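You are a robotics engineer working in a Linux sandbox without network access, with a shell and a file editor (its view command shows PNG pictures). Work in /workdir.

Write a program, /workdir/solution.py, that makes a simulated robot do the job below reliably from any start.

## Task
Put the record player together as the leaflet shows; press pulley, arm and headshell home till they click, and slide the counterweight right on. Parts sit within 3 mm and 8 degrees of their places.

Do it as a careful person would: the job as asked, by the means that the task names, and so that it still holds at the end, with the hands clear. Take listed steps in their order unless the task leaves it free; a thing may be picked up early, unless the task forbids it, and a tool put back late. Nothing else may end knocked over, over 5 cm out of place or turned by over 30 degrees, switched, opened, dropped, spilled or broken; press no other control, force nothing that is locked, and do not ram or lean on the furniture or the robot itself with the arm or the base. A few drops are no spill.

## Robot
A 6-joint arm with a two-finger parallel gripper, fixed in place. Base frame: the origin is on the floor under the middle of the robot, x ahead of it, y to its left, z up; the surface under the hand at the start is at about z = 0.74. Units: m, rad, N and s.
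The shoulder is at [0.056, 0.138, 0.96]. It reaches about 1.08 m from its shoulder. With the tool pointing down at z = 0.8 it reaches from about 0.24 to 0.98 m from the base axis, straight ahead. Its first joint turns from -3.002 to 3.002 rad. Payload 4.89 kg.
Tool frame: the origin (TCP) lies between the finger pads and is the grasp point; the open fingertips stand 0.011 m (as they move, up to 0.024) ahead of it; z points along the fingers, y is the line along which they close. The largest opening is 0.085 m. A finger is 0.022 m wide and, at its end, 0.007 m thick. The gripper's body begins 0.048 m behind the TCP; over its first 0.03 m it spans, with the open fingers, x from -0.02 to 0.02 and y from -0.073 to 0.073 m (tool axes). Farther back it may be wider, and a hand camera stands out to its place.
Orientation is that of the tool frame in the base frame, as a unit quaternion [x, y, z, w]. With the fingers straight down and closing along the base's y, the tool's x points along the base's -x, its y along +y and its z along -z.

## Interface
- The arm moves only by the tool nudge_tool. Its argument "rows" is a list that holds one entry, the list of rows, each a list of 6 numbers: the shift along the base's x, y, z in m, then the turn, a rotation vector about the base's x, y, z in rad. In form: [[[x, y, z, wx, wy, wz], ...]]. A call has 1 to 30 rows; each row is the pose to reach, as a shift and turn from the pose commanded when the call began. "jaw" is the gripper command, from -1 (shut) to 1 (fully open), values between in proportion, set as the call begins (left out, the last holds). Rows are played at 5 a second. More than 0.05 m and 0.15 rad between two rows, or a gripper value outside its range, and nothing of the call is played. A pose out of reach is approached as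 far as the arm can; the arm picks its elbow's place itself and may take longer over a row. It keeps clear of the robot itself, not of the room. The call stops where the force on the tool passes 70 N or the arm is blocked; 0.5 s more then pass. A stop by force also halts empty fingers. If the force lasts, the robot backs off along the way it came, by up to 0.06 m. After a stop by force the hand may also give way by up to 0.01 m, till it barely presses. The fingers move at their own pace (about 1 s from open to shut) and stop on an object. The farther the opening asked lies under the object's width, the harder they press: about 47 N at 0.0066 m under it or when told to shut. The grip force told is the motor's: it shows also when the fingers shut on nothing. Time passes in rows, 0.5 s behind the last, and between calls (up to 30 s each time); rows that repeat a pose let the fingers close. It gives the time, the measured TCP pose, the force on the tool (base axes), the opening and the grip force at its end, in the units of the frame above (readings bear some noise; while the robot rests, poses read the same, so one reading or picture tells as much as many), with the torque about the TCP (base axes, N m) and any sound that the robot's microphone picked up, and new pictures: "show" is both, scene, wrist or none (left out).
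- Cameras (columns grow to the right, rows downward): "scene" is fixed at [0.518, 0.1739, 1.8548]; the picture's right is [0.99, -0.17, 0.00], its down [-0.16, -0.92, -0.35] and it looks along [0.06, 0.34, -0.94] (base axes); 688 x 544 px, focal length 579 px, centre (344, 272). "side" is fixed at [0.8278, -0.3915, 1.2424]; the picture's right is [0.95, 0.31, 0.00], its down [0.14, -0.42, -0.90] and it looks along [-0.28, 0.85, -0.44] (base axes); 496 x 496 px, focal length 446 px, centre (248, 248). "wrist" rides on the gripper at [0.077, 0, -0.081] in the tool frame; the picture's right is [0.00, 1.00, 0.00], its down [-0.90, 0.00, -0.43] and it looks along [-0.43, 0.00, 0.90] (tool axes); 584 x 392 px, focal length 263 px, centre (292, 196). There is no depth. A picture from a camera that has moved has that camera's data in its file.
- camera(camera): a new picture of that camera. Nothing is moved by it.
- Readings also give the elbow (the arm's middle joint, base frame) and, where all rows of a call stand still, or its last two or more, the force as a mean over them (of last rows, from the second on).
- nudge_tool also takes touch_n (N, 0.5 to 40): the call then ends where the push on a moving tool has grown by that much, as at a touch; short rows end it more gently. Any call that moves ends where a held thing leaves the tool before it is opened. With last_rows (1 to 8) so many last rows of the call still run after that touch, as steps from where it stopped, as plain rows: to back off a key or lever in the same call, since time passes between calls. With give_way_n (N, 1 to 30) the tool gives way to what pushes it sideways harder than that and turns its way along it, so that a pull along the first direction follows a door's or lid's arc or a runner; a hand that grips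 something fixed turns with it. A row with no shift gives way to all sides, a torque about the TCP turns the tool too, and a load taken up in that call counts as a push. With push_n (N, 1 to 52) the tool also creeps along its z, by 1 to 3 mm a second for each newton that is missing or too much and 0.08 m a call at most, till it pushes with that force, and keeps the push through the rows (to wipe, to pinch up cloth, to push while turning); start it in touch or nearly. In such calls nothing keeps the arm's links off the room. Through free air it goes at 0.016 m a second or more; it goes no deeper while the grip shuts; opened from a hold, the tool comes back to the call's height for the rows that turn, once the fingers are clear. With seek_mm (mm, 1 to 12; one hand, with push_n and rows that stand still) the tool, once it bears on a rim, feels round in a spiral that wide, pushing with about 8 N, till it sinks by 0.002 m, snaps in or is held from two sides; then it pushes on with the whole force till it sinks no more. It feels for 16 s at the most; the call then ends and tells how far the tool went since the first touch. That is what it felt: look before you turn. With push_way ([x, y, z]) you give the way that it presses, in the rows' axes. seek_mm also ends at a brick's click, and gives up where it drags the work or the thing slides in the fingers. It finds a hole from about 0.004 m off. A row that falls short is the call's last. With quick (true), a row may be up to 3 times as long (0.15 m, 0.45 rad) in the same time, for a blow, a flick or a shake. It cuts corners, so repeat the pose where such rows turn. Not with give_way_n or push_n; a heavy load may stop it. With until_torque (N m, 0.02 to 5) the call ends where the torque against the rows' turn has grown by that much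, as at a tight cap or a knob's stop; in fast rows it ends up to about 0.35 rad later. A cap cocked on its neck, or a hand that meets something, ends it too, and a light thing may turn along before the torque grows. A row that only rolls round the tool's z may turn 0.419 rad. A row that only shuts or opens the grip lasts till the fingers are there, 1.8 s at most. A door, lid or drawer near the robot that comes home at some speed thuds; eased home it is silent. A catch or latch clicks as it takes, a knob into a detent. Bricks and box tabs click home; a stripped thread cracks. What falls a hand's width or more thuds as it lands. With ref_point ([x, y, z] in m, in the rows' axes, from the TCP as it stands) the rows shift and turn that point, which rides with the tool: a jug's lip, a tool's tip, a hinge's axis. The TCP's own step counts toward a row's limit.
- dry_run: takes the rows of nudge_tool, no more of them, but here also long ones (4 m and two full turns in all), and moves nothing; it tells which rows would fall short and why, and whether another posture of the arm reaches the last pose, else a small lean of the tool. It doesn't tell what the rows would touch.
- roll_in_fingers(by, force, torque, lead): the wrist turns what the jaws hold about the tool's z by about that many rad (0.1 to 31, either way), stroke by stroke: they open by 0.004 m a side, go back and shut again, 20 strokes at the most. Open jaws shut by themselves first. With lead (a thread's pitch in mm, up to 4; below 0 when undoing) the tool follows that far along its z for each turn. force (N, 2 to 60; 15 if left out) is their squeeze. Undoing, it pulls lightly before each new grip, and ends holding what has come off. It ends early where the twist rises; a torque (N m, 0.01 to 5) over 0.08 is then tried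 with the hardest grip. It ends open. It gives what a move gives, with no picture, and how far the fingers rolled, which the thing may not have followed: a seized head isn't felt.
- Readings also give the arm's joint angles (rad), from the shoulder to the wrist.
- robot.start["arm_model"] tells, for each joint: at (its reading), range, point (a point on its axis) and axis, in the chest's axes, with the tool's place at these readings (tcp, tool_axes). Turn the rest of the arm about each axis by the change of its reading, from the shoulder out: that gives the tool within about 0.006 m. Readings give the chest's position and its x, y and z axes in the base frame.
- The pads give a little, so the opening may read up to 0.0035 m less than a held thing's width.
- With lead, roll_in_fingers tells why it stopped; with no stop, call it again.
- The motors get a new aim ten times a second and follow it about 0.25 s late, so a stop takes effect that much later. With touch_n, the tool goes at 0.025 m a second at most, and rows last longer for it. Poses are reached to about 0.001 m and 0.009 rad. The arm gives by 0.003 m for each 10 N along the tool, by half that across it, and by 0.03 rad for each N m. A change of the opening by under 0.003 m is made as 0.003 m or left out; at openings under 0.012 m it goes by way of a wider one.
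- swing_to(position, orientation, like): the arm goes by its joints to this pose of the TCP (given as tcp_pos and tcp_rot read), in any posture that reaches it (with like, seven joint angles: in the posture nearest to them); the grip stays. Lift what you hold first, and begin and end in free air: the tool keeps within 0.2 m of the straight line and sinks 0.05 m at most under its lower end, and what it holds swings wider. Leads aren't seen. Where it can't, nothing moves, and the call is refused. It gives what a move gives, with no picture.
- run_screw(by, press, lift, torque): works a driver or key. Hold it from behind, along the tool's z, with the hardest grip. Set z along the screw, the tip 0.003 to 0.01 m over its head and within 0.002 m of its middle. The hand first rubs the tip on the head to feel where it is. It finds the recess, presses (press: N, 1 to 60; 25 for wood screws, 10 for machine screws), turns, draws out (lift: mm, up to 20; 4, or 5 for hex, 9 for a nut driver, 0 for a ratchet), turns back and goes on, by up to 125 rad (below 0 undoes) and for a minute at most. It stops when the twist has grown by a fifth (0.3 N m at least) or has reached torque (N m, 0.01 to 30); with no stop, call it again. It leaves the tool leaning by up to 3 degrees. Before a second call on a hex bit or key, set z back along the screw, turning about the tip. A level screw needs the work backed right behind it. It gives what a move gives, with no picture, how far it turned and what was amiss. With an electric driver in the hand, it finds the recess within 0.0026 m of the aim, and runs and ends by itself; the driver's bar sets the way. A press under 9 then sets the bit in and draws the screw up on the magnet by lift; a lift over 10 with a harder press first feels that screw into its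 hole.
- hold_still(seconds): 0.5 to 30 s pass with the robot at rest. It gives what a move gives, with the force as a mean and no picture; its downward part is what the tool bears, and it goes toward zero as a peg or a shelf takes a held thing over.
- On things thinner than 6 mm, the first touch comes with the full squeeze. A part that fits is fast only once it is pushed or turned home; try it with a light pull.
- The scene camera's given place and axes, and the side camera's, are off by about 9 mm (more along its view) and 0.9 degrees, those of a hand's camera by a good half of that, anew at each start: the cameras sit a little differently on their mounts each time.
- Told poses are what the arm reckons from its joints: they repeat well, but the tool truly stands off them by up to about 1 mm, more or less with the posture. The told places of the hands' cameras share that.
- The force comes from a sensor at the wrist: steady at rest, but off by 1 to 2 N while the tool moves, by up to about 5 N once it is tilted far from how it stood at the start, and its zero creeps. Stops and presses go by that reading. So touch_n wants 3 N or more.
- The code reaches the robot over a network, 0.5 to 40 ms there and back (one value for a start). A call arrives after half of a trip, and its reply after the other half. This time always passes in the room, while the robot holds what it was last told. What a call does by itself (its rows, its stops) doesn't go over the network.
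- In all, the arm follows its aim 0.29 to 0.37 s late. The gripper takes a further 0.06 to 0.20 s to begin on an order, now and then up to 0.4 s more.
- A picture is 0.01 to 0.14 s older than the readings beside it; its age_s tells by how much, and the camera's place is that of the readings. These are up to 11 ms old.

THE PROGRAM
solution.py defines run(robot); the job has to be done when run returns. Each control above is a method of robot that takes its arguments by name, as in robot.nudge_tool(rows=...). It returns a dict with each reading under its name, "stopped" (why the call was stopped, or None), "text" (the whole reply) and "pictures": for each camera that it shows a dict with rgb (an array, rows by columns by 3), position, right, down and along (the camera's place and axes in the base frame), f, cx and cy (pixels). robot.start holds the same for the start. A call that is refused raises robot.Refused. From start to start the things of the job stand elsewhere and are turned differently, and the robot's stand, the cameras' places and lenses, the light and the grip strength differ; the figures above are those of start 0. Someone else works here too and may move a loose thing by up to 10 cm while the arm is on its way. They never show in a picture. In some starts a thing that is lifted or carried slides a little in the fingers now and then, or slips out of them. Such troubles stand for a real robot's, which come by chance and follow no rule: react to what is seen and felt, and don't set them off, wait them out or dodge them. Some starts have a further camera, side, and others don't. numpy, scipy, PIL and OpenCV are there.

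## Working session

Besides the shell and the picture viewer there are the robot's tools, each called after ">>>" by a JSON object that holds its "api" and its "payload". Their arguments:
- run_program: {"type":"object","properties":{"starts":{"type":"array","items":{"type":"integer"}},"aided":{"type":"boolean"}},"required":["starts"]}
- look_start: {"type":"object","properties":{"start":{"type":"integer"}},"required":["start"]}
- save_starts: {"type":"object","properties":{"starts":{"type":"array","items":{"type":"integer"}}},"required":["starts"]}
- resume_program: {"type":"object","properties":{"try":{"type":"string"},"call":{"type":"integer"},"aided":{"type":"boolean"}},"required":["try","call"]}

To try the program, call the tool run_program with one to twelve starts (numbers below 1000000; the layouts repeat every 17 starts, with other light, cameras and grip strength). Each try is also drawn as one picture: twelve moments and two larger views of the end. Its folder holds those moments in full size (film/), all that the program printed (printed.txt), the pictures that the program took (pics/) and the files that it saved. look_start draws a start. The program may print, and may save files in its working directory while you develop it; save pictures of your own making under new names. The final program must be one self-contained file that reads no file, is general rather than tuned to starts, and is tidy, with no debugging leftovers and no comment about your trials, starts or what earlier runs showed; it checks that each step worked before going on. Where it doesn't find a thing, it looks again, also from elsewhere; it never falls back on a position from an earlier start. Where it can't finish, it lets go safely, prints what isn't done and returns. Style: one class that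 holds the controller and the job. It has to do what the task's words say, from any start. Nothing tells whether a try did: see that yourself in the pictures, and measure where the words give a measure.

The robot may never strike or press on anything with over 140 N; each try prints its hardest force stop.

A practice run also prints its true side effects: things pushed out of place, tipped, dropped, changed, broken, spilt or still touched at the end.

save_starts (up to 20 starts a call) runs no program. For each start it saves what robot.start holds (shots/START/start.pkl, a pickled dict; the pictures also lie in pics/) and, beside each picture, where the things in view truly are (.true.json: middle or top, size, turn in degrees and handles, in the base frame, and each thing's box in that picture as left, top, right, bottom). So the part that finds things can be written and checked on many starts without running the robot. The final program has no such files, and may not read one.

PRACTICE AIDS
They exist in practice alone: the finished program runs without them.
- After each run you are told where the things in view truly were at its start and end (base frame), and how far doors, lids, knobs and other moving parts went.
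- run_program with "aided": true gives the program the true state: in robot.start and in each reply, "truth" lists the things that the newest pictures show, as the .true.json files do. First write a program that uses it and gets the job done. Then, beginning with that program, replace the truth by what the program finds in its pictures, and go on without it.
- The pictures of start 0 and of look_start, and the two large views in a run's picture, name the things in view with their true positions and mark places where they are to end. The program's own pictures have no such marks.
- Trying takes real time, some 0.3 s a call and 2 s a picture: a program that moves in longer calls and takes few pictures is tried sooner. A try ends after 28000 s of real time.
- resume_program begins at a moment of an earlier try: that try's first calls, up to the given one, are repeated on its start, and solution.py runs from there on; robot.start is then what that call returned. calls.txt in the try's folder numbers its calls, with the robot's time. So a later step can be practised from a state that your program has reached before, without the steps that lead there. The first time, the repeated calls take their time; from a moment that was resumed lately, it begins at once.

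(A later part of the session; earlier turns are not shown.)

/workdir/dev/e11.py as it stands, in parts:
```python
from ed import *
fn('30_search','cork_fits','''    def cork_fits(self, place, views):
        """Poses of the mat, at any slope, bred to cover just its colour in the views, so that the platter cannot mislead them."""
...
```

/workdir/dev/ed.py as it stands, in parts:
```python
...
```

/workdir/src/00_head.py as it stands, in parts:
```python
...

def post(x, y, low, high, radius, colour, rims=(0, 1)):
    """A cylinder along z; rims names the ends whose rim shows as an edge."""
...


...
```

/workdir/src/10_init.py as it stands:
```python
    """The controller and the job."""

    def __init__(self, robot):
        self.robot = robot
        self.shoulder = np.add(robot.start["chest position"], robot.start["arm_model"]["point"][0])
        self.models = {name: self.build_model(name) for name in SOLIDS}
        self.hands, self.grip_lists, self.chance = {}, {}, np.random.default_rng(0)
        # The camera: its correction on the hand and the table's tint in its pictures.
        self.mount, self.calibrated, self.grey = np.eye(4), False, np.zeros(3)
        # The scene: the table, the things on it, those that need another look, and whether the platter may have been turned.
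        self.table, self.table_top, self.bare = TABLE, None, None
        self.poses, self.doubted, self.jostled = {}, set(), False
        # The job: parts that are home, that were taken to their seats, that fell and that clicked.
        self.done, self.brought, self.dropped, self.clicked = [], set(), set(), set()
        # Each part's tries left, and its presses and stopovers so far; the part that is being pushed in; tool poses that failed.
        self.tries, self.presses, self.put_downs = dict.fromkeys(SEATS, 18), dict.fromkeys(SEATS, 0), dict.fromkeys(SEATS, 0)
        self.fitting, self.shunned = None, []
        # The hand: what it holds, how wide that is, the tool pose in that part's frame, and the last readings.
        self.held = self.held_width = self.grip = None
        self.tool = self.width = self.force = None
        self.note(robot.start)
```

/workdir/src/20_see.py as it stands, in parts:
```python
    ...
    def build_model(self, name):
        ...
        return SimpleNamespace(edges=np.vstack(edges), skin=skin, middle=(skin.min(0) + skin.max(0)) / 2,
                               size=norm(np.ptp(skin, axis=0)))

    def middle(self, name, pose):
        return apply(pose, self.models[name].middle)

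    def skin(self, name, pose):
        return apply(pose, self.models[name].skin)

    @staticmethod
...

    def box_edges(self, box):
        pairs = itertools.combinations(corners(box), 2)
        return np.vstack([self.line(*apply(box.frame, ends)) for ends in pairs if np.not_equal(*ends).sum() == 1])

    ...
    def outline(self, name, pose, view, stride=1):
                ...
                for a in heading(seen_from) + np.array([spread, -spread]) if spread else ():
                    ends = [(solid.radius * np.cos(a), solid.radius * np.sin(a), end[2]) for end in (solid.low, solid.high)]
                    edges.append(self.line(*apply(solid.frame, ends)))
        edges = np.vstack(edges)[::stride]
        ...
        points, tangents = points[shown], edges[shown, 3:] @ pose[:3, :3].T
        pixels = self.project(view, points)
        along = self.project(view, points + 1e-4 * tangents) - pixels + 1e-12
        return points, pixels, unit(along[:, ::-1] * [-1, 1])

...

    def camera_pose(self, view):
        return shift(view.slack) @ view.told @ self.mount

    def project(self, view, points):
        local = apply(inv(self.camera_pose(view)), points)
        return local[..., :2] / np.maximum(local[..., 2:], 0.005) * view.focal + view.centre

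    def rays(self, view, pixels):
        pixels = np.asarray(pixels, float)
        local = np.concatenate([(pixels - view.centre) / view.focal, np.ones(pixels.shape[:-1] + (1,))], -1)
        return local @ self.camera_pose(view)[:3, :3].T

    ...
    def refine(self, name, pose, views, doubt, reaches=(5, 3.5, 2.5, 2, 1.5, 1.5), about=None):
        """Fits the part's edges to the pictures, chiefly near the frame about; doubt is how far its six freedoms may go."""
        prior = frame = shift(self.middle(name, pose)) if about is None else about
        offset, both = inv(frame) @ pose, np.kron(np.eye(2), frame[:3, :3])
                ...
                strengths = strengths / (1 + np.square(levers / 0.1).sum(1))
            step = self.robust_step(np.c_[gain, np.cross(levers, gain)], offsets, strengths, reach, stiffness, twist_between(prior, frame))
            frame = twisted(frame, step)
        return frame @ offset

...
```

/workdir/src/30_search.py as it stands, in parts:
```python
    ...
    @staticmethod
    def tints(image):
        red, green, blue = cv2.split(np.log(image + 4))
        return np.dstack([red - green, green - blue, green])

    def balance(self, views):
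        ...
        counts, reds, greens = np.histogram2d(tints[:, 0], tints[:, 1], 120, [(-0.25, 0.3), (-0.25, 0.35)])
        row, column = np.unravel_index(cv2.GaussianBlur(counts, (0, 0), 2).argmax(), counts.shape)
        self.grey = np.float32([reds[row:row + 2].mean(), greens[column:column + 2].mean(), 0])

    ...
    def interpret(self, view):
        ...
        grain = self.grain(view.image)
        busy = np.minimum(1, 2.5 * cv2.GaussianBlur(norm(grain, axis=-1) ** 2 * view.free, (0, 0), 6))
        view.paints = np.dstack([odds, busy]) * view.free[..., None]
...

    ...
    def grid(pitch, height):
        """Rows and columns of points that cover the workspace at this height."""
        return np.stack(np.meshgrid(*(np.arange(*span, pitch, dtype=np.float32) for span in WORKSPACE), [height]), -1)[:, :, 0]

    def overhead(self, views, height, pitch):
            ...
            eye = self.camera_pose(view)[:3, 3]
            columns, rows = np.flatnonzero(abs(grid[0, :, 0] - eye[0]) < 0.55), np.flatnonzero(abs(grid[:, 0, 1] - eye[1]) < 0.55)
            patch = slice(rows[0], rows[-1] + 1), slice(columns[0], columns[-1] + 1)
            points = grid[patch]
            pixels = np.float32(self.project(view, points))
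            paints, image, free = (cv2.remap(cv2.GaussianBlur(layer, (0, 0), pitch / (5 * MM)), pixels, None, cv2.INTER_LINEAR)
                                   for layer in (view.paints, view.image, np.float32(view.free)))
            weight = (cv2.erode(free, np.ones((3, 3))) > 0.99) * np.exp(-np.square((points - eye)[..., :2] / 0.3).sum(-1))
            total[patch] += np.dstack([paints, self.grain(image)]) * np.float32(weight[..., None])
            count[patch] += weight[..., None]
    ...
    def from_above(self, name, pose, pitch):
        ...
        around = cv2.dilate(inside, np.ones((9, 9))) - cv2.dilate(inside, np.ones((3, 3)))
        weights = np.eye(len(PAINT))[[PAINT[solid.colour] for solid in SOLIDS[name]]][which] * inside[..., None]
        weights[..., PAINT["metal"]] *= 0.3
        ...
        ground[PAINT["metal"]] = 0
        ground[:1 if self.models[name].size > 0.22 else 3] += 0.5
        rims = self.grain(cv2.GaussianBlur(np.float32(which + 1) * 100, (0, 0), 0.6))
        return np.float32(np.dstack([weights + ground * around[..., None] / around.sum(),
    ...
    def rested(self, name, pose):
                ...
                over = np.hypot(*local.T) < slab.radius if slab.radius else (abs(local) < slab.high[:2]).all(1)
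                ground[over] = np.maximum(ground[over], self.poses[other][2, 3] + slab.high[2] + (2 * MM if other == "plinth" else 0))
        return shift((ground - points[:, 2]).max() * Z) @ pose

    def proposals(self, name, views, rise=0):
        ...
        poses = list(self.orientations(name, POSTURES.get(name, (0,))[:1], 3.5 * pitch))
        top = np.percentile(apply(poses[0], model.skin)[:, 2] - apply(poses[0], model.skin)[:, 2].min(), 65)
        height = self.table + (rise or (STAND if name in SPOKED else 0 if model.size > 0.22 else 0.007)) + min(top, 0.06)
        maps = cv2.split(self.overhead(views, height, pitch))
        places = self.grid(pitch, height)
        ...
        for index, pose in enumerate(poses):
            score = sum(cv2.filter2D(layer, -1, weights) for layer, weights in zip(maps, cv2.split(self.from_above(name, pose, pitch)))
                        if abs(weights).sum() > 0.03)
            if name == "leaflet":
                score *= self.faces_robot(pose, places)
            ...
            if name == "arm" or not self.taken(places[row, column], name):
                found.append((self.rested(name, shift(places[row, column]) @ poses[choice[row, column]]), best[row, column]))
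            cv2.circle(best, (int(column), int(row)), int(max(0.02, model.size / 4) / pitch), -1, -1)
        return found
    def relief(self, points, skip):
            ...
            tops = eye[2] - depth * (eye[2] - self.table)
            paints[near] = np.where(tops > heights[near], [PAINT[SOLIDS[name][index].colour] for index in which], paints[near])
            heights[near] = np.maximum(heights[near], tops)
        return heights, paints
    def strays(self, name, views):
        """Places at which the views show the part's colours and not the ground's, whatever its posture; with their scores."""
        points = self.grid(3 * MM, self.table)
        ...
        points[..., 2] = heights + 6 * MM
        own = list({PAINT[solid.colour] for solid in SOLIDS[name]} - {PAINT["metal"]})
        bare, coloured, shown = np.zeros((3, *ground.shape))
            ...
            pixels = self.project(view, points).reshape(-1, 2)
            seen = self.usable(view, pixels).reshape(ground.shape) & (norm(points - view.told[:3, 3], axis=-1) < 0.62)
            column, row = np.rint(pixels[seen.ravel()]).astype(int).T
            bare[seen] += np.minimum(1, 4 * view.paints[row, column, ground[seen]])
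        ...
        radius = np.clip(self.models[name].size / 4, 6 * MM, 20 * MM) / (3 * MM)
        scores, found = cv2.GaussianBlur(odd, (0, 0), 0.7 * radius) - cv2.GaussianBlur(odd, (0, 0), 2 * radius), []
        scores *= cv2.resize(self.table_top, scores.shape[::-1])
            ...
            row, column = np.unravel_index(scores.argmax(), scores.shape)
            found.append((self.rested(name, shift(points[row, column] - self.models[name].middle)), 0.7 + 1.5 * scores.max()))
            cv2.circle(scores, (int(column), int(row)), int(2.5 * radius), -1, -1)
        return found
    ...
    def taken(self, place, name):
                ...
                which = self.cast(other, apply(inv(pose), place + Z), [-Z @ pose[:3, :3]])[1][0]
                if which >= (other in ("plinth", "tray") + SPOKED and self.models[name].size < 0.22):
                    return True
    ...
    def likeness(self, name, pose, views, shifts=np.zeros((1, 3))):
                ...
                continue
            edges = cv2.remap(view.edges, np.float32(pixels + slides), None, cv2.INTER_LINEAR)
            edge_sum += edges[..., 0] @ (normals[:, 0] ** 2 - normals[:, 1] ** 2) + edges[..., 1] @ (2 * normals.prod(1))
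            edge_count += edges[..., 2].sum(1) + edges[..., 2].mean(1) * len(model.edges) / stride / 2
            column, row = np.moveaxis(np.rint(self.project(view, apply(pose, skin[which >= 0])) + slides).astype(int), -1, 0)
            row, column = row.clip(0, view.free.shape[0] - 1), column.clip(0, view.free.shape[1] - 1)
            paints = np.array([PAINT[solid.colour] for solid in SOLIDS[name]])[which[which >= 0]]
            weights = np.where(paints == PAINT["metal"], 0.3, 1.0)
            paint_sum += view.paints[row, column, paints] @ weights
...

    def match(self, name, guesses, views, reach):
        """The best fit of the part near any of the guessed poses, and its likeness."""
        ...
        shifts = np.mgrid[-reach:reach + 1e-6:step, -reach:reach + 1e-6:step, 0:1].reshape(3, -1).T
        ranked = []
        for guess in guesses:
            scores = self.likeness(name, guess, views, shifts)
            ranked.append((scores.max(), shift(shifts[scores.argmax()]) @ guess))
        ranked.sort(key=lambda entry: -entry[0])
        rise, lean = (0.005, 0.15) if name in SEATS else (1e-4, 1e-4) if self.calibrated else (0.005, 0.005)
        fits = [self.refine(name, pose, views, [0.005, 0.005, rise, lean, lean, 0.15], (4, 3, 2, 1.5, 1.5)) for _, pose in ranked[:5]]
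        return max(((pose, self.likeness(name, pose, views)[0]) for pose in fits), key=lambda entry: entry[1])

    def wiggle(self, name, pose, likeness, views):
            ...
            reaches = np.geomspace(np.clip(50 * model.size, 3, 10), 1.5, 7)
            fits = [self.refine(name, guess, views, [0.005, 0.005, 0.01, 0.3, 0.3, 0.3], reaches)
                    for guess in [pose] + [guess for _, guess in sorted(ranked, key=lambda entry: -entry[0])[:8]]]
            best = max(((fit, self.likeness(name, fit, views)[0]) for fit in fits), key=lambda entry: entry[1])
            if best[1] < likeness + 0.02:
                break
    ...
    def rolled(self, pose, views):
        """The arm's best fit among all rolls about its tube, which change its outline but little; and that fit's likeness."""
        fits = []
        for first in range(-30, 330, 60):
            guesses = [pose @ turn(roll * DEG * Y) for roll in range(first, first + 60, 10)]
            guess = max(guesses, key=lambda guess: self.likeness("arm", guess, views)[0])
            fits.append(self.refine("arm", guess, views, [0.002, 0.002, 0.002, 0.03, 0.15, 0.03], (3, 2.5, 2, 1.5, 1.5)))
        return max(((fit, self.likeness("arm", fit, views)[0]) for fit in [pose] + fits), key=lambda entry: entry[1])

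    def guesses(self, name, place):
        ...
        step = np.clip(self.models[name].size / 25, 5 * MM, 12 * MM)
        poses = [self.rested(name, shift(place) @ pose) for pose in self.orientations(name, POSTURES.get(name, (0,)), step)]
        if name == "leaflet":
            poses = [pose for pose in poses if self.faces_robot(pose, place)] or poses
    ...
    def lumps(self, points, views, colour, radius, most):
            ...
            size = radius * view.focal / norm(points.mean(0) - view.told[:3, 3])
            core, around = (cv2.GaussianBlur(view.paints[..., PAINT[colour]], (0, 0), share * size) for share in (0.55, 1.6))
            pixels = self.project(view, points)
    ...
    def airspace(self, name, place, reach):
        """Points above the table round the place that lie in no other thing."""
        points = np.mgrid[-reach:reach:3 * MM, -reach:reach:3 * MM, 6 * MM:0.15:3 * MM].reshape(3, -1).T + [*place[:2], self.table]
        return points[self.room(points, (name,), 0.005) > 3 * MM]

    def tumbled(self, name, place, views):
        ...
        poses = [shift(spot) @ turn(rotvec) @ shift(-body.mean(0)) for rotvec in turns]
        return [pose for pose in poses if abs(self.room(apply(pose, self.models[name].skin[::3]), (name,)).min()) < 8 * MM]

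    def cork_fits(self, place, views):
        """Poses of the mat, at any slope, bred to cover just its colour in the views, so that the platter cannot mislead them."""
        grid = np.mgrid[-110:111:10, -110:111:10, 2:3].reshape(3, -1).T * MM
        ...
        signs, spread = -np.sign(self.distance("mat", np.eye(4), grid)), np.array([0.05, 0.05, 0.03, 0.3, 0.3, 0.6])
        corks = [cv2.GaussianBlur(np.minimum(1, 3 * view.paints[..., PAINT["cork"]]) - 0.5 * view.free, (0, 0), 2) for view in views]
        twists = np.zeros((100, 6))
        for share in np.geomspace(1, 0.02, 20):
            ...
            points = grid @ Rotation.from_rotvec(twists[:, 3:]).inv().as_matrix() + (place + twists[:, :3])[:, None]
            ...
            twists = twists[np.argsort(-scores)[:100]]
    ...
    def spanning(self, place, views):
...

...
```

```bash
cd /workdir; cat > /tmp/tidy.py <<'P'
import sys,re,glob
sys.path.insert(0,'dev')
from ed import *
def S(f,*pairs):
    for a,b in zip(pairs[::2],pairs[1::2]): sub(f,a,b)

S('00_head','''def post(x, y''','''def leading(scored, count=None):
    """The things of these pairs of a score and a thing, the highest scored first."""
    return [thing for _, thing in sorted(scored, key=lambda pair: -pair[0])[:count]]


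def post(x, y''')

open('src/10_init.py','w').write('''    """The controller and the job."""

    def __init__(self, robot):
        self.robot = robot
        self.shoulder = np.add(robot.start["chest position"], robot.start["arm_model"]["point"][0])
        self.models = {name: self.build_model(name) for name in SOLIDS}
        self.hands, self.grip_lists, self.chance = {}, {}, np.random.default_rng(0)
        # The camera: its correction on the hand and the table's tint in its pictures.
        self.mount, self.calibrated, self.grey = np.eye(4), False, np.zeros(3)
        # The table: its height, how far its top reaches and where it is bare.
        self.table, self.table_top, self.bare = TABLE, None, None
        # The things on it, those that need another look, and whether the platter may have been turned.
        self.poses, self.doubted, self.jostled = {}, set(), False
        # The parts that are home, that were taken to their seats, that fell and that clicked.
        self.done, self.brought, self.dropped, self.clicked = [], set(), set(), set()
        # Each part's tries left, and its presses and stopovers so far.
        self.tries, self.presses, self.put_downs = (dict.fromkeys(SEATS, count) for count in (18, 0, 0))
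        # The part that is being pushed in, and the tool poses at which that or a grip failed.
        self.fitting, self.shunned = None, []
        # The hand: what it holds, how wide that is, the tool pose in that part's frame, and the last readings.
        self.held = self.held_width = self.grip = None
        self.tool = self.width = self.force = None
        self.note(robot.start)
''')

S('20_see',
'''                    ends = [(solid.radius * np.cos(a), solid.radius * np.sin(a), end[2]) for end in (solid.low, solid.high)]
''','''                    x, y = solid.radius * np.cos(a), solid.radius * np.sin(a)
                    ends = [(x, y, solid.low[2]), (x, y, solid.high[2])]
''',
'''"""Fits the part's edges to the pictures, chiefly near the frame about; doubt is how far its six freedoms may go."""
        prior = frame = shift(self.middle(name, pose))''','''"""Fits the part's edges to the pictures, chiefly near the frame about; doubt bounds its six freedoms."""
        prior = frame = shift(self.middle(name, pose))''',
'''            step = self.robust_step(np.c_[gain, np.cross(levers, gain)], offsets, strengths, reach, stiffness, twist_between(prior, frame))
            frame = twisted(frame, step)
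''','''            jacobian, strain = np.c_[gain, np.cross(levers, gain)], twist_between(prior, frame)
            frame = twisted(frame, self.robust_step(jacobian, offsets, strengths, reach, stiffness, strain))
''',
'''    def box_edges(self, box):
''','''    def box_edges(self, box):
        """Points along the twelve edges of a box, each with its edge's direction."""
''',
'''    def camera_pose(self, view):
''','''    def camera_pose(self, view):
        """Where the camera really was: its told pose, corrected for its mount and for the arm's slack."""
''',
'''    def project(self, view, points):
''','''    def project(self, view, points):
        """The pixels at which points of the base frame show."""
''',
'''    def rays(self, view, pixels):
''','''    def rays(self, view, pixels):
        """The lines of sight through pixels, in the base axes."""
''',
'''    def middle(self, name, pose):
''','''    def middle(self, name, pose):
        """Where the part's middle is in this pose."""
''',
'''    def skin(self, name, pose):
''','''    def skin(self, name, pose):
        """Points on the part's surface in this pose."""
''')

S('30_search',
'''    def tints(image):
''','''    def tints(image):
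        """Each pixel's log of red over green, of green over blue, and of green."""
''',
'''        return np.stack(np.meshgrid(*(np.arange(*span, pitch, dtype=np.float32) for span in WORKSPACE), [height]), -1)[:, :, 0]
''','''        xs, ys = (np.arange(*span, pitch, dtype=np.float32) for span in WORKSPACE)
        return np.stack(np.meshgrid(xs, ys, [height]), -1)[:, :, 0]
''',
'''            columns, rows = np.flatnonzero(abs(grid[0, :, 0] - eye[0]) < 0.55), np.flatnonzero(abs(grid[:, 0, 1] - eye[1]) < 0.55)
''','''            columns = np.flatnonzero(abs(grid[0, :, 0] - eye[0]) < 0.55)
            rows = np.flatnonzero(abs(grid[:, 0, 1] - eye[1]) < 0.55)
''',
'''            paints, image, free = (cv2.remap(cv2.GaussianBlur(layer, (0, 0), pitch / (5 * MM)), pixels, None, cv2.INTER_LINEAR)
                                   for layer in (view.paints, view.image, np.float32(view.free)))
            weight = (cv2.erode(free, np.ones((3, 3))) > 0.99) * np.exp(-np.square((points - eye)[..., :2] / 0.3).sum(-1))
''','''            paints, image, free = (sampled(blurred(layer, pitch / (5 * MM)), pixels)
                                   for layer in (view.paints, view.image, np.float32(view.free)))
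            nearness = np.exp(-np.square((points - eye)[..., :2] / 0.3).sum(-1))
            weight = (cv2.erode(free, np.ones((3, 3))) > 0.99) * nearness
''',
'''            pixels = np.float32(self.project(view, points))
''','''            pixels = self.project(view, points)
''',
'''                ground[over] = np.maximum(ground[over], self.poses[other][2, 3] + slab.high[2] + (2 * MM if other == "plinth" else 0))
''','''                top = self.poses[other][2, 3] + slab.high[2] + (2 * MM if other == "plinth" else 0)
                ground[over] = np.maximum(ground[over], top)
''',
'''        top = np.percentile(apply(poses[0], model.skin)[:, 2] - apply(poses[0], model.skin)[:, 2].min(), 65)
        height = self.table + (rise or (STAND if name in SPOKED else 0 if model.size > 0.22 else 0.007)) + min(top, 0.06)
''','''        levels = self.skin(name, poses[0])[:, 2]
        rise = rise or (STAND if name in SPOKED else 0 if model.size > LARGE else 0.007)
        height = self.table + rise + min(np.percentile(levels - levels.min(), 65), 0.06)
''',
'''self.models[name].size > 0.22''','''self.models[name].size > LARGE''',
'''self.models[name].size < 0.22''','''self.models[name].size < LARGE''',
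'''            score = sum(cv2.filter2D(layer, -1, weights) for layer, weights in zip(maps, cv2.split(self.from_above(name, pose, pitch)))
                        if abs(weights).sum() > 0.03)
''','''            layers = zip(maps, cv2.split(self.from_above(name, pose, pitch)))
            score = sum(cv2.filter2D(layer, -1, weights) for layer, weights in layers if abs(weights).sum() > 0.03)
''',
'''                found.append((self.rested(name, shift(places[row, column]) @ poses[choice[row, column]]), best[row, column]))
''','''                pose = shift(places[row, column]) @ poses[choice[row, column]]
                found.append((self.rested(name, pose), best[row, column]))
''',
'''            paints[near] = np.where(tops > heights[near], [PAINT[SOLIDS[name][index].colour] for index in which], paints[near])
''','''            paints[near] = np.where(tops > heights[near], self.models[name].paints[which], paints[near])
''',
'''"""Places at which the views show the part's colours and not the ground's, whatever its posture; with their scores."""''',
'''"""Scored places at which the views show the part's colours and not the ground's, whatever its posture."""''',
'''            seen = self.usable(view, pixels).reshape(ground.shape) & (norm(points - view.told[:3, 3], axis=-1) < 0.62)
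''','''            seen = self.usable(view, pixels).reshape(ground.shape) & (norm(points - view.told[:3, 3], axis=-1) < 0.62)
''',
'''            found.append((self.rested(name, shift(points[row, column] - self.models[name].middle)), 0.7 + 1.5 * scores.max()))
''','''            pose = shift(points[row, column] - self.models[name].middle)
            found.append((self.rested(name, pose), 0.7 + 1.5 * scores.max()))
''',
'''            edges = cv2.remap(view.edges, np.float32(pixels + slides), None, cv2.INTER_LINEAR)
            edge_sum += edges[..., 0] @ (normals[:, 0] ** 2 - normals[:, 1] ** 2) + edges[..., 1] @ (2 * normals.prod(1))
''','''            edges, (across, down) = sampled(view.edges, pixels + slides), normals.T
            edge_sum += edges[..., 0] @ (across ** 2 - down ** 2) + edges[..., 1] @ (2 * across * down)
''',
'''            column, row = np.moveaxis(np.rint(self.project(view, apply(pose, skin[which >= 0])) + slides).astype(int), -1, 0)
''','''            spots = self.project(view, apply(pose, skin[which >= 0])) + slides
            column, row = np.moveaxis(np.rint(spots).astype(int), -1, 0)
''',
'''            paints = np.array([PAINT[solid.colour] for solid in SOLIDS[name]])[which[which >= 0]]
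''','''            paints = model.paints[which[which >= 0]]
''',
'''np.eye(len(PAINT))[[PAINT[solid.colour] for solid in SOLIDS[name]]][which]''','''np.eye(len(PAINT))[self.models[name].paints[which]]''',
'''list({PAINT[solid.colour] for solid in SOLIDS[name]} - {PAINT["metal"]})''','''list(set(self.models[name].paints) - {PAINT["metal"]})''',
'''    def match(self, name, guesses, views, reach):''','''    def likeliest(self, name, poses, views):
        """The one of the poses that agrees best with the views, and its likeness."""
        return max(((pose, self.likeness(name, pose, views)[0]) for pose in poses), key=lambda pair: pair[1])

    def slid(self, name, pose, views, shifts):
        """The highest likeness of the part among these shifts of the pose, and the pose so shifted."""
        scores = self.likeness(name, pose, views, shifts)
        return scores.max(), shift(shifts[scores.argmax()]) @ pose

    def match(self, name, guesses, views, reach):''',
'''        ranked = []
        for guess in guesses:
            scores = self.likeness(name, guess, views, shifts)
            ranked.append((scores.max(), shift(shifts[scores.argmax()]) @ guess))
        ranked.sort(key=lambda entry: -entry[0])
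''','''        guesses = leading((self.slid(name, guess, views, shifts) for guess in guesses), 5)
''',
'''        fits = [self.refine(name, pose, views, [0.005, 0.005, rise, lean, lean, 0.15], (4, 3, 2, 1.5, 1.5)) for _, pose in ranked[:5]]
        return max(((pose, self.likeness(name, pose, views)[0]) for pose in fits), key=lambda entry: entry[1])
''','''        doubt = [0.005, 0.005, rise, lean, lean, 0.15]
        fits = [self.refine(name, guess, views, doubt, (4, 3, 2, 1.5, 1.5)) for guess in guesses]
        return self.likeliest(name, fits, views)
''',
'''            ranked = []
            for axis, tilt, height in itertools.product(axes, (12 * DEG, 30 * DEG), (-rise / 2, 0, rise)):
                guess = twisted(pose @ centre, np.r_[height * Z, tilt * axis]) @ inv(centre)
                scores = self.likeness(name, guess, views, shifts)
                ranked.append((scores.max(), shift(shifts[scores.argmax()]) @ guess))
''','''            guesses = [twisted(pose @ centre, np.r_[height * Z, tilt * axis]) @ inv(centre)
                       for axis, tilt, height in itertools.product(axes, (12 * DEG, 30 * DEG), (-rise / 2, 0, rise))]
            guesses = [pose] + leading((self.slid(name, guess, views, shifts) for guess in guesses), 8)
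''',
'''            fits = [self.refine(name, guess, views, [0.005, 0.005, 0.01, 0.3, 0.3, 0.3], reaches)
                    for guess in [pose] + [guess for _, guess in sorted(ranked, key=lambda entry: -entry[0])[:8]]]
            best = max(((fit, self.likeness(name, fit, views)[0]) for fit in fits), key=lambda entry: entry[1])
''','''            fits = [self.refine(name, guess, views, [0.005, 0.005, 0.01, 0.3, 0.3, 0.3], reaches) for guess in guesses]
            best = self.likeliest(name, fits, views)
''',
'''"""The arm's best fit among all rolls about its tube, which change its outline but little; and that fit's likeness."""
        fits = []
''','''"""The arm's best fit among all rolls about its tube, which change its outline but little, and its likeness."""
        fits, doubt = [pose], [0.002, 0.002, 0.002, 0.03, 0.15, 0.03]
''',
'''            guess = max(guesses, key=lambda guess: self.likeness("arm", guess, views)[0])
            fits.append(self.refine("arm", guess, views, [0.002, 0.002, 0.002, 0.03, 0.15, 0.03], (3, 2.5, 2, 1.5, 1.5)))
        return max(((fit, self.likeness("arm", fit, views)[0]) for fit in [pose] + fits), key=lambda entry: entry[1])
''','''            guess = self.likeliest("arm", guesses, views)[0]
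            fits.append(self.refine("arm", guess, views, doubt, (3, 2.5, 2, 1.5, 1.5)))
        return self.likeliest("arm", fits, views)
''',
'''        poses = [self.rested(name, shift(place) @ pose) for pose in self.orientations(name, POSTURES.get(name, (0,)), step)]
''','''        poses = self.orientations(name, POSTURES.get(name, (0,)), step)
        poses = [self.rested(name, shift(place) @ pose) for pose in poses]
''',
'''(cv2.GaussianBlur(view.paints[..., PAINT[colour]], (0, 0), share * size) for''','''(blurred(view.paints[..., PAINT[colour]], share * size) for''',
'''        points = np.mgrid[-reach:reach:3 * MM, -reach:reach:3 * MM, 6 * MM:0.15:3 * MM].reshape(3, -1).T + [*place[:2], self.table]
''','''        points = np.mgrid[-reach:reach:3 * MM, -reach:reach:3 * MM, 6 * MM:0.15:3 * MM].reshape(3, -1).T
        points += [*place[:2], self.table]
''',
'''        return [pose for pose in poses if abs(self.room(apply(pose, self.models[name].skin[::3]), (name,)).min()) < 8 * MM]
''','''        return [pose for pose in poses if abs(self.room(self.skin(name, pose)[::3], (name,)).min()) < 8 * MM]
''',
'''"""Poses of the mat, at any slope, bred to cover just its colour in the views, so that the platter cannot mislead them."""''',
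'''"""Poses of the mat, at any slope, bred to cover just its colour, so that the platter cannot mislead them."""''',
'''        corks = [cv2.GaussianBlur(np.minimum(1, 3 * view.paints[..., PAINT["cork"]]) - 0.5 * view.free, (0, 0), 2) for view in views]
''','''        corks = [blurred(np.minimum(1, 3 * view.paints[..., PAINT["cork"]]) - 0.5 * view.free, 2) for view in views]
''',
'''sum(cv2.remap(cork, np.float32(self.project(view, points)), None, cv2.INTER_LINEAR) @ signs for''','''sum(sampled(cork, self.project(view, points)) @ signs for''',
'''"""Ways in which the arm could lie, at any slope, with its housing and its socket on two black lumps near the place."""''',
'''"""Ways in which the arm could lie, at any slope, with housing and socket on black lumps near the place."""''',
'''            for end in self.lumps(points[abs(norm(points - housing, axis=1) - span[1]) < 9 * MM], views, "black", 7 * MM, 4):
''','''            shell = points[abs(norm(points - housing, axis=1) - span[1]) < 9 * MM]
            for end in self.lumps(shell, views, "black", 7 * MM, 4):
''',
'''        points = apply(pose, self.models[name].skin[::7])
''','''        points = self.skin(name, pose)[::7]
''',
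'''"""How clearly the pictures show the pulley's bore at its foot and its groove near the top; below 0 for the reverse."""''',
'''"""How clearly the pulley's bore shows at its foot and its groove near the top; below 0 for the reverse."""''',
'''            pixels = np.float32(self.project(view, apply(pose, points))[None])
            return cv2.remap(view.image[..., 1], pixels, None, cv2.INTER_LINEAR)[0] + 4
''','''            return sampled(view.image[..., 1], self.project(view, apply(pose, points))[None])[0] + 4
''',
'''                band = [np.log(shades(view, 7, heading(eye) + np.linspace(-0.6, 0.6, 5), groove + step)).mean() for step in (-1.5, 0, 1.5)]
''','''                facing = heading(eye) + np.linspace(-0.6, 0.6, 5)
                band = [np.log(shades(view, 7, facing, groove + step)).mean() for step in (-1.5, 0, 1.5)]
''',
'''        level = self.refine(name, lying if rests else level, views, [0.002, 0.002, 5e-5 if rests else 0.002, 1e-4, 1e-4, 0.1], (2, 1.5, 1.5))
''','''        doubt = [0.002, 0.002, 5e-5 if rests else 0.002, 1e-4, 1e-4, 0.1]
        level = self.refine(name, lying if rests else level, views, doubt, (2, 1.5, 1.5))
''',
'cv2.GaussianBlur(counts, (0, 0), 2)','blurred(counts, 2)',
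'cv2.GaussianBlur(norm(grain, axis=-1) ** 2 * view.free, (0, 0), 6)','blurred(norm(grain, axis=-1) ** 2 * view.free, 6)',
'cv2.GaussianBlur(np.float32(which + 1) * 100, (0, 0), 0.6)','blurred(np.float32(which + 1) * 100, 0.6)',
'cv2.GaussianBlur(odd, (0, 0), 0.7 * radius) - cv2.GaussianBlur(odd, (0, 0), 2 * radius)','blurred(odd, 0.7 * radius) - blurred(odd, 2 * radius)',
)
S('00_head','''def leading(''','''def blurred(image, spread):
    return cv2.GaussianBlur(image, (0, 0), spread)


def sampled(image, pixels):
    return cv2.remap(image, np.float32(pixels), None, cv2.INTER_LINEAR)


def leading(''')
S('20_see','''                               size=norm(np.ptp(skin, axis=0)))''','''                               size=norm(np.ptp(skin, axis=0)),
                               paints=np.array([PAINT[solid.colour] for solid in solids]))''')
P
python3 /tmp/tidy.py;  for f in src/[1-8]*.py; do grep -n '' $f | awk -v f=$f '{l=$0; sub(/^[^:]*:/,"",l); if(length(l)>120) print substr(f,5,2)":"$0}'; done
```

```text
40:9:            out, side = np.stack([np.cos(pan), np.sin(pan), 0 * pan], -1), np.stack([-np.sin(pan), np.cos(pan), 0 * pan], -1)
40:29:        tools = (moves[:, None] @ np.array([tool @ turn(roll * Z) for roll in (0, 0.1, -0.1, 0.2, -0.2)])).reshape(-1, 4, 4)
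40:40:        finger = [((-11, 11), (half, half + 7.5), (tip - 37, tip)), ((-11, 11), (half, half + 15), (tip - 45, tip - 21)),
40:41:                  ((-14, 14), (half, half + 25), (tip - 52, tip - 36)), ((-14, 14), (half, half + 33), (tip - 64, tip - 43)),
40:76:            if name not in skip and norm(np.maximum(0, np.maximum(low - middle, middle - high))) < model.size / 2 + limit:
40:88:        links = np.stack([wrist + 0.06 * tools[:, :3, 2], wrist, knuckle, knuckle - 0.13 * np.c_[-np.sin(pan), np.cos(pan), 0 * pan]], 1)
40:94:        """All ways to hold the part: the tool pose in the part's frame, the width held, the depth of the bite and a cost."""
40:100:                for slant, aside, past in itertools.product(line.slants, np.arange(-12, 13, 3) * MM, np.arange(-4, 17, 1.5) * MM):
40:110:                            cost = line.cost + 1.2 * max(0, 1 - share) + 20 * abs(aside) + 8 * abs(past - 0.006) + 6 * lever
40:136:        return np.where((abs(angles[..., 5]) < 2.92) & (slant < 62 * DEG) & (lowest > self.table + 0.8 * MM), cost, np.inf)
40:139:        """The poses alike to this one and the effort of each grip on each, also this far off; it is infinite where the fingertips have no room."""
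40:155:        """The best of the stances for the grip of this index, judged by the whole hand: its cost, the pose and the opening."""
40:166:                costs = np.where(free > 0.8 * MM, efforts[viable] + 0.6 * np.exp(-free / 0.002) + 0.0012 / gap - 0.15, np.inf)
40:194:            spot = np.array([self.shoulder[0] + radius * np.cos(azimuth), self.shoulder[1] + radius * np.sin(azimuth), self.table])
40:208:        return min(norm(twist_between(pose, alike) / [0.04, 0.04, 0.04, 0.4, 0.4, 0.4]) for alike in self.alikes(name, other)) < 1
40:213:            yield [shift(SEATS[name].short * Z) @ self.seat_pose(name) @ turn(yaw * DEG * Z) for yaw in range(30, 301, 30)], True
40:215:        if min(angle_between(lean[2, :3], alike[2, :3]) for lean in leans for alike in self.alikes(name, now)) > 15 * DEG:
40:219:            poses = [shift(spot) @ turn((heading(spot - self.shoulder) + yaw) * Z) @ lean @ shift(-self.models[name].middle) for yaw in yaws]
40:224:        """Poses from which the part settles into this one when let go, with a cost; the later ones need less turning over."""
40:238:        """How to carry the part, planned as if it lay this much higher, to its seat or to a stopover; and whether to its seat."""
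50:60:        count = int(max(norm(np.diff(offsets, axis=0)) / 0.035, abs(np.diff(angles[:, [0, 3, 4, 5]], axis=0)).max() / 0.1)) + 2
50:64:            level.append(shift(self.shoulder * [1, 1, 0] + mix @ radii * np.array([np.cos(mix @ azimuths), np.sin(mix @ azimuths), 0]))
50:150:                tools.append(self.within_reach(frame @ shift(radius + lower, 0, height - 1.5 * lower) @ turn(slant * Y) @ DOWN))
50:157:        tools = [self.viewpoint(place, distance, aside=aside * distance) for aside in np.array([(0.15, 0.42), (0.15, -0.42), (-0.1, 0)])]
50:195:        """Fits the part at its homes and at these scored places in distant views; returns poses and likenesses, the likeliest first."""
50:209:        """Notes the most likely pose of the part in distant views, if its likeness is at least this; returns whether it is."""
50:223:            views = self.look_from([self.viewpoint(place, 0.3, aside=0.08 * np.array(aside)) for aside in ((1, 1), (1, -1), (-1, -1), (-1, 1))])
50:264:            if other not in (name, "plinth", "leaflet", "stand", *self.done) and self.distance(other, pose, points).min() < 0.04:
50:296:        rough = max((self.sighting(rough @ turn(yaw * Z), view) for yaw in (0, np.pi) for view in views[:2]), key=lambda entry: entry[1])[0]
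60:41:        growth, points = self.fingertip(plan.width) - self.fingertip(plan.opening), self.hand_points(plan.width + 4 * MM)
60:55:        views = [SimpleNamespace(**{**vars(view), "told": inv(view.tool) @ view.told, "free": self.uncovered(view, fronts, 3)})
60:59:        first = pose = self.refine(name, inv(self.grip), views, [0.0006, 0.0004, 0.0003, roll, 0.01, 0.004], (3, 2, 1.5, 1.5), pads)
60:76:        """Measures anew what the part sits on, with the part in the way at these poses; returns whether that is still there."""
60:78:        doubt = [0.0003, 0.0003, 0.00015, 0.0002, 0.0002, 0.004] if base == "plinth" else [0.0006, 0.0006, 0.0006, 0.005, 0.001, 0.01]
60:95:        met = self.cast(name, eye, self.rays(view, pixels).reshape(-1, 3) @ pose[:3, :3])[1].reshape(pixels.shape[:2]) >= 0
60:96:        return cv2.resize(cv2.dilate(np.uint8(met), np.ones((3, 3))), (width, height), interpolation=cv2.INTER_NEAREST) > 0
60:133:            if not self.effort(nearly, self.width) < np.inf or self.clearance(nearly, self.hand_points(plan.width), (name,)) < -MM:
60:190:        tools = np.array([shift(spot) @ turn(yaw * DEG * Z) @ turn(-slant * DEG * Y) @ DOWN @ shift(0, 0, -self.fingertip(0))
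60:192:        room = np.min([self.clearance(shift(share * slide) @ tools, self.hand_points(0), (name,)) for share in (0, 0.5, 1)], 0)
60:221:                options.append((gain + 0.05 * self.chance.random() - 0.3 * (norm(top + slide - self.shoulder) - 0.6) ** 2, slide))
60:229:                self.nudge([np.r_[share * slide, 0, 0, 0] for share in np.linspace(0, 1, 12)], push_n=4, push_way=(-Z).tolist())
60:241:                 @ shift(0, 0, -self.fingertip(width)) for spoke, flip, slant in itertools.product(range(0, 360, 90), (0, 180), (0, -10, 10))]
60:243:        arc = min(arcs, key=lambda arc: self.effort(arc, width).max() + 9 * (self.clearance(arc, self.hand_points(width + 0.01), SPOKED).min() < MM))
60:268:        return -2.5 * MM < along < 1.8 * MM and across < 2.2 * MM and angle < 5 * DEG and (self.presses[name] > 1 or not SEATS[name].clicks)
60:273:        return -4 * MM < along < SEATS[name].entry + 2 * MM and across < 6 * MM and (angle < 20 * DEG or SEATS[name].on == "plinth")
60:302:        if self.jostled and self.distance("platter", self.poses["platter"], self.skin("mat", self.poses["mat"])).min() > 0.01:
60:303:            # A mat that was pushed about may have turned the platter, which is in full view only with the mat laid aside.
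```

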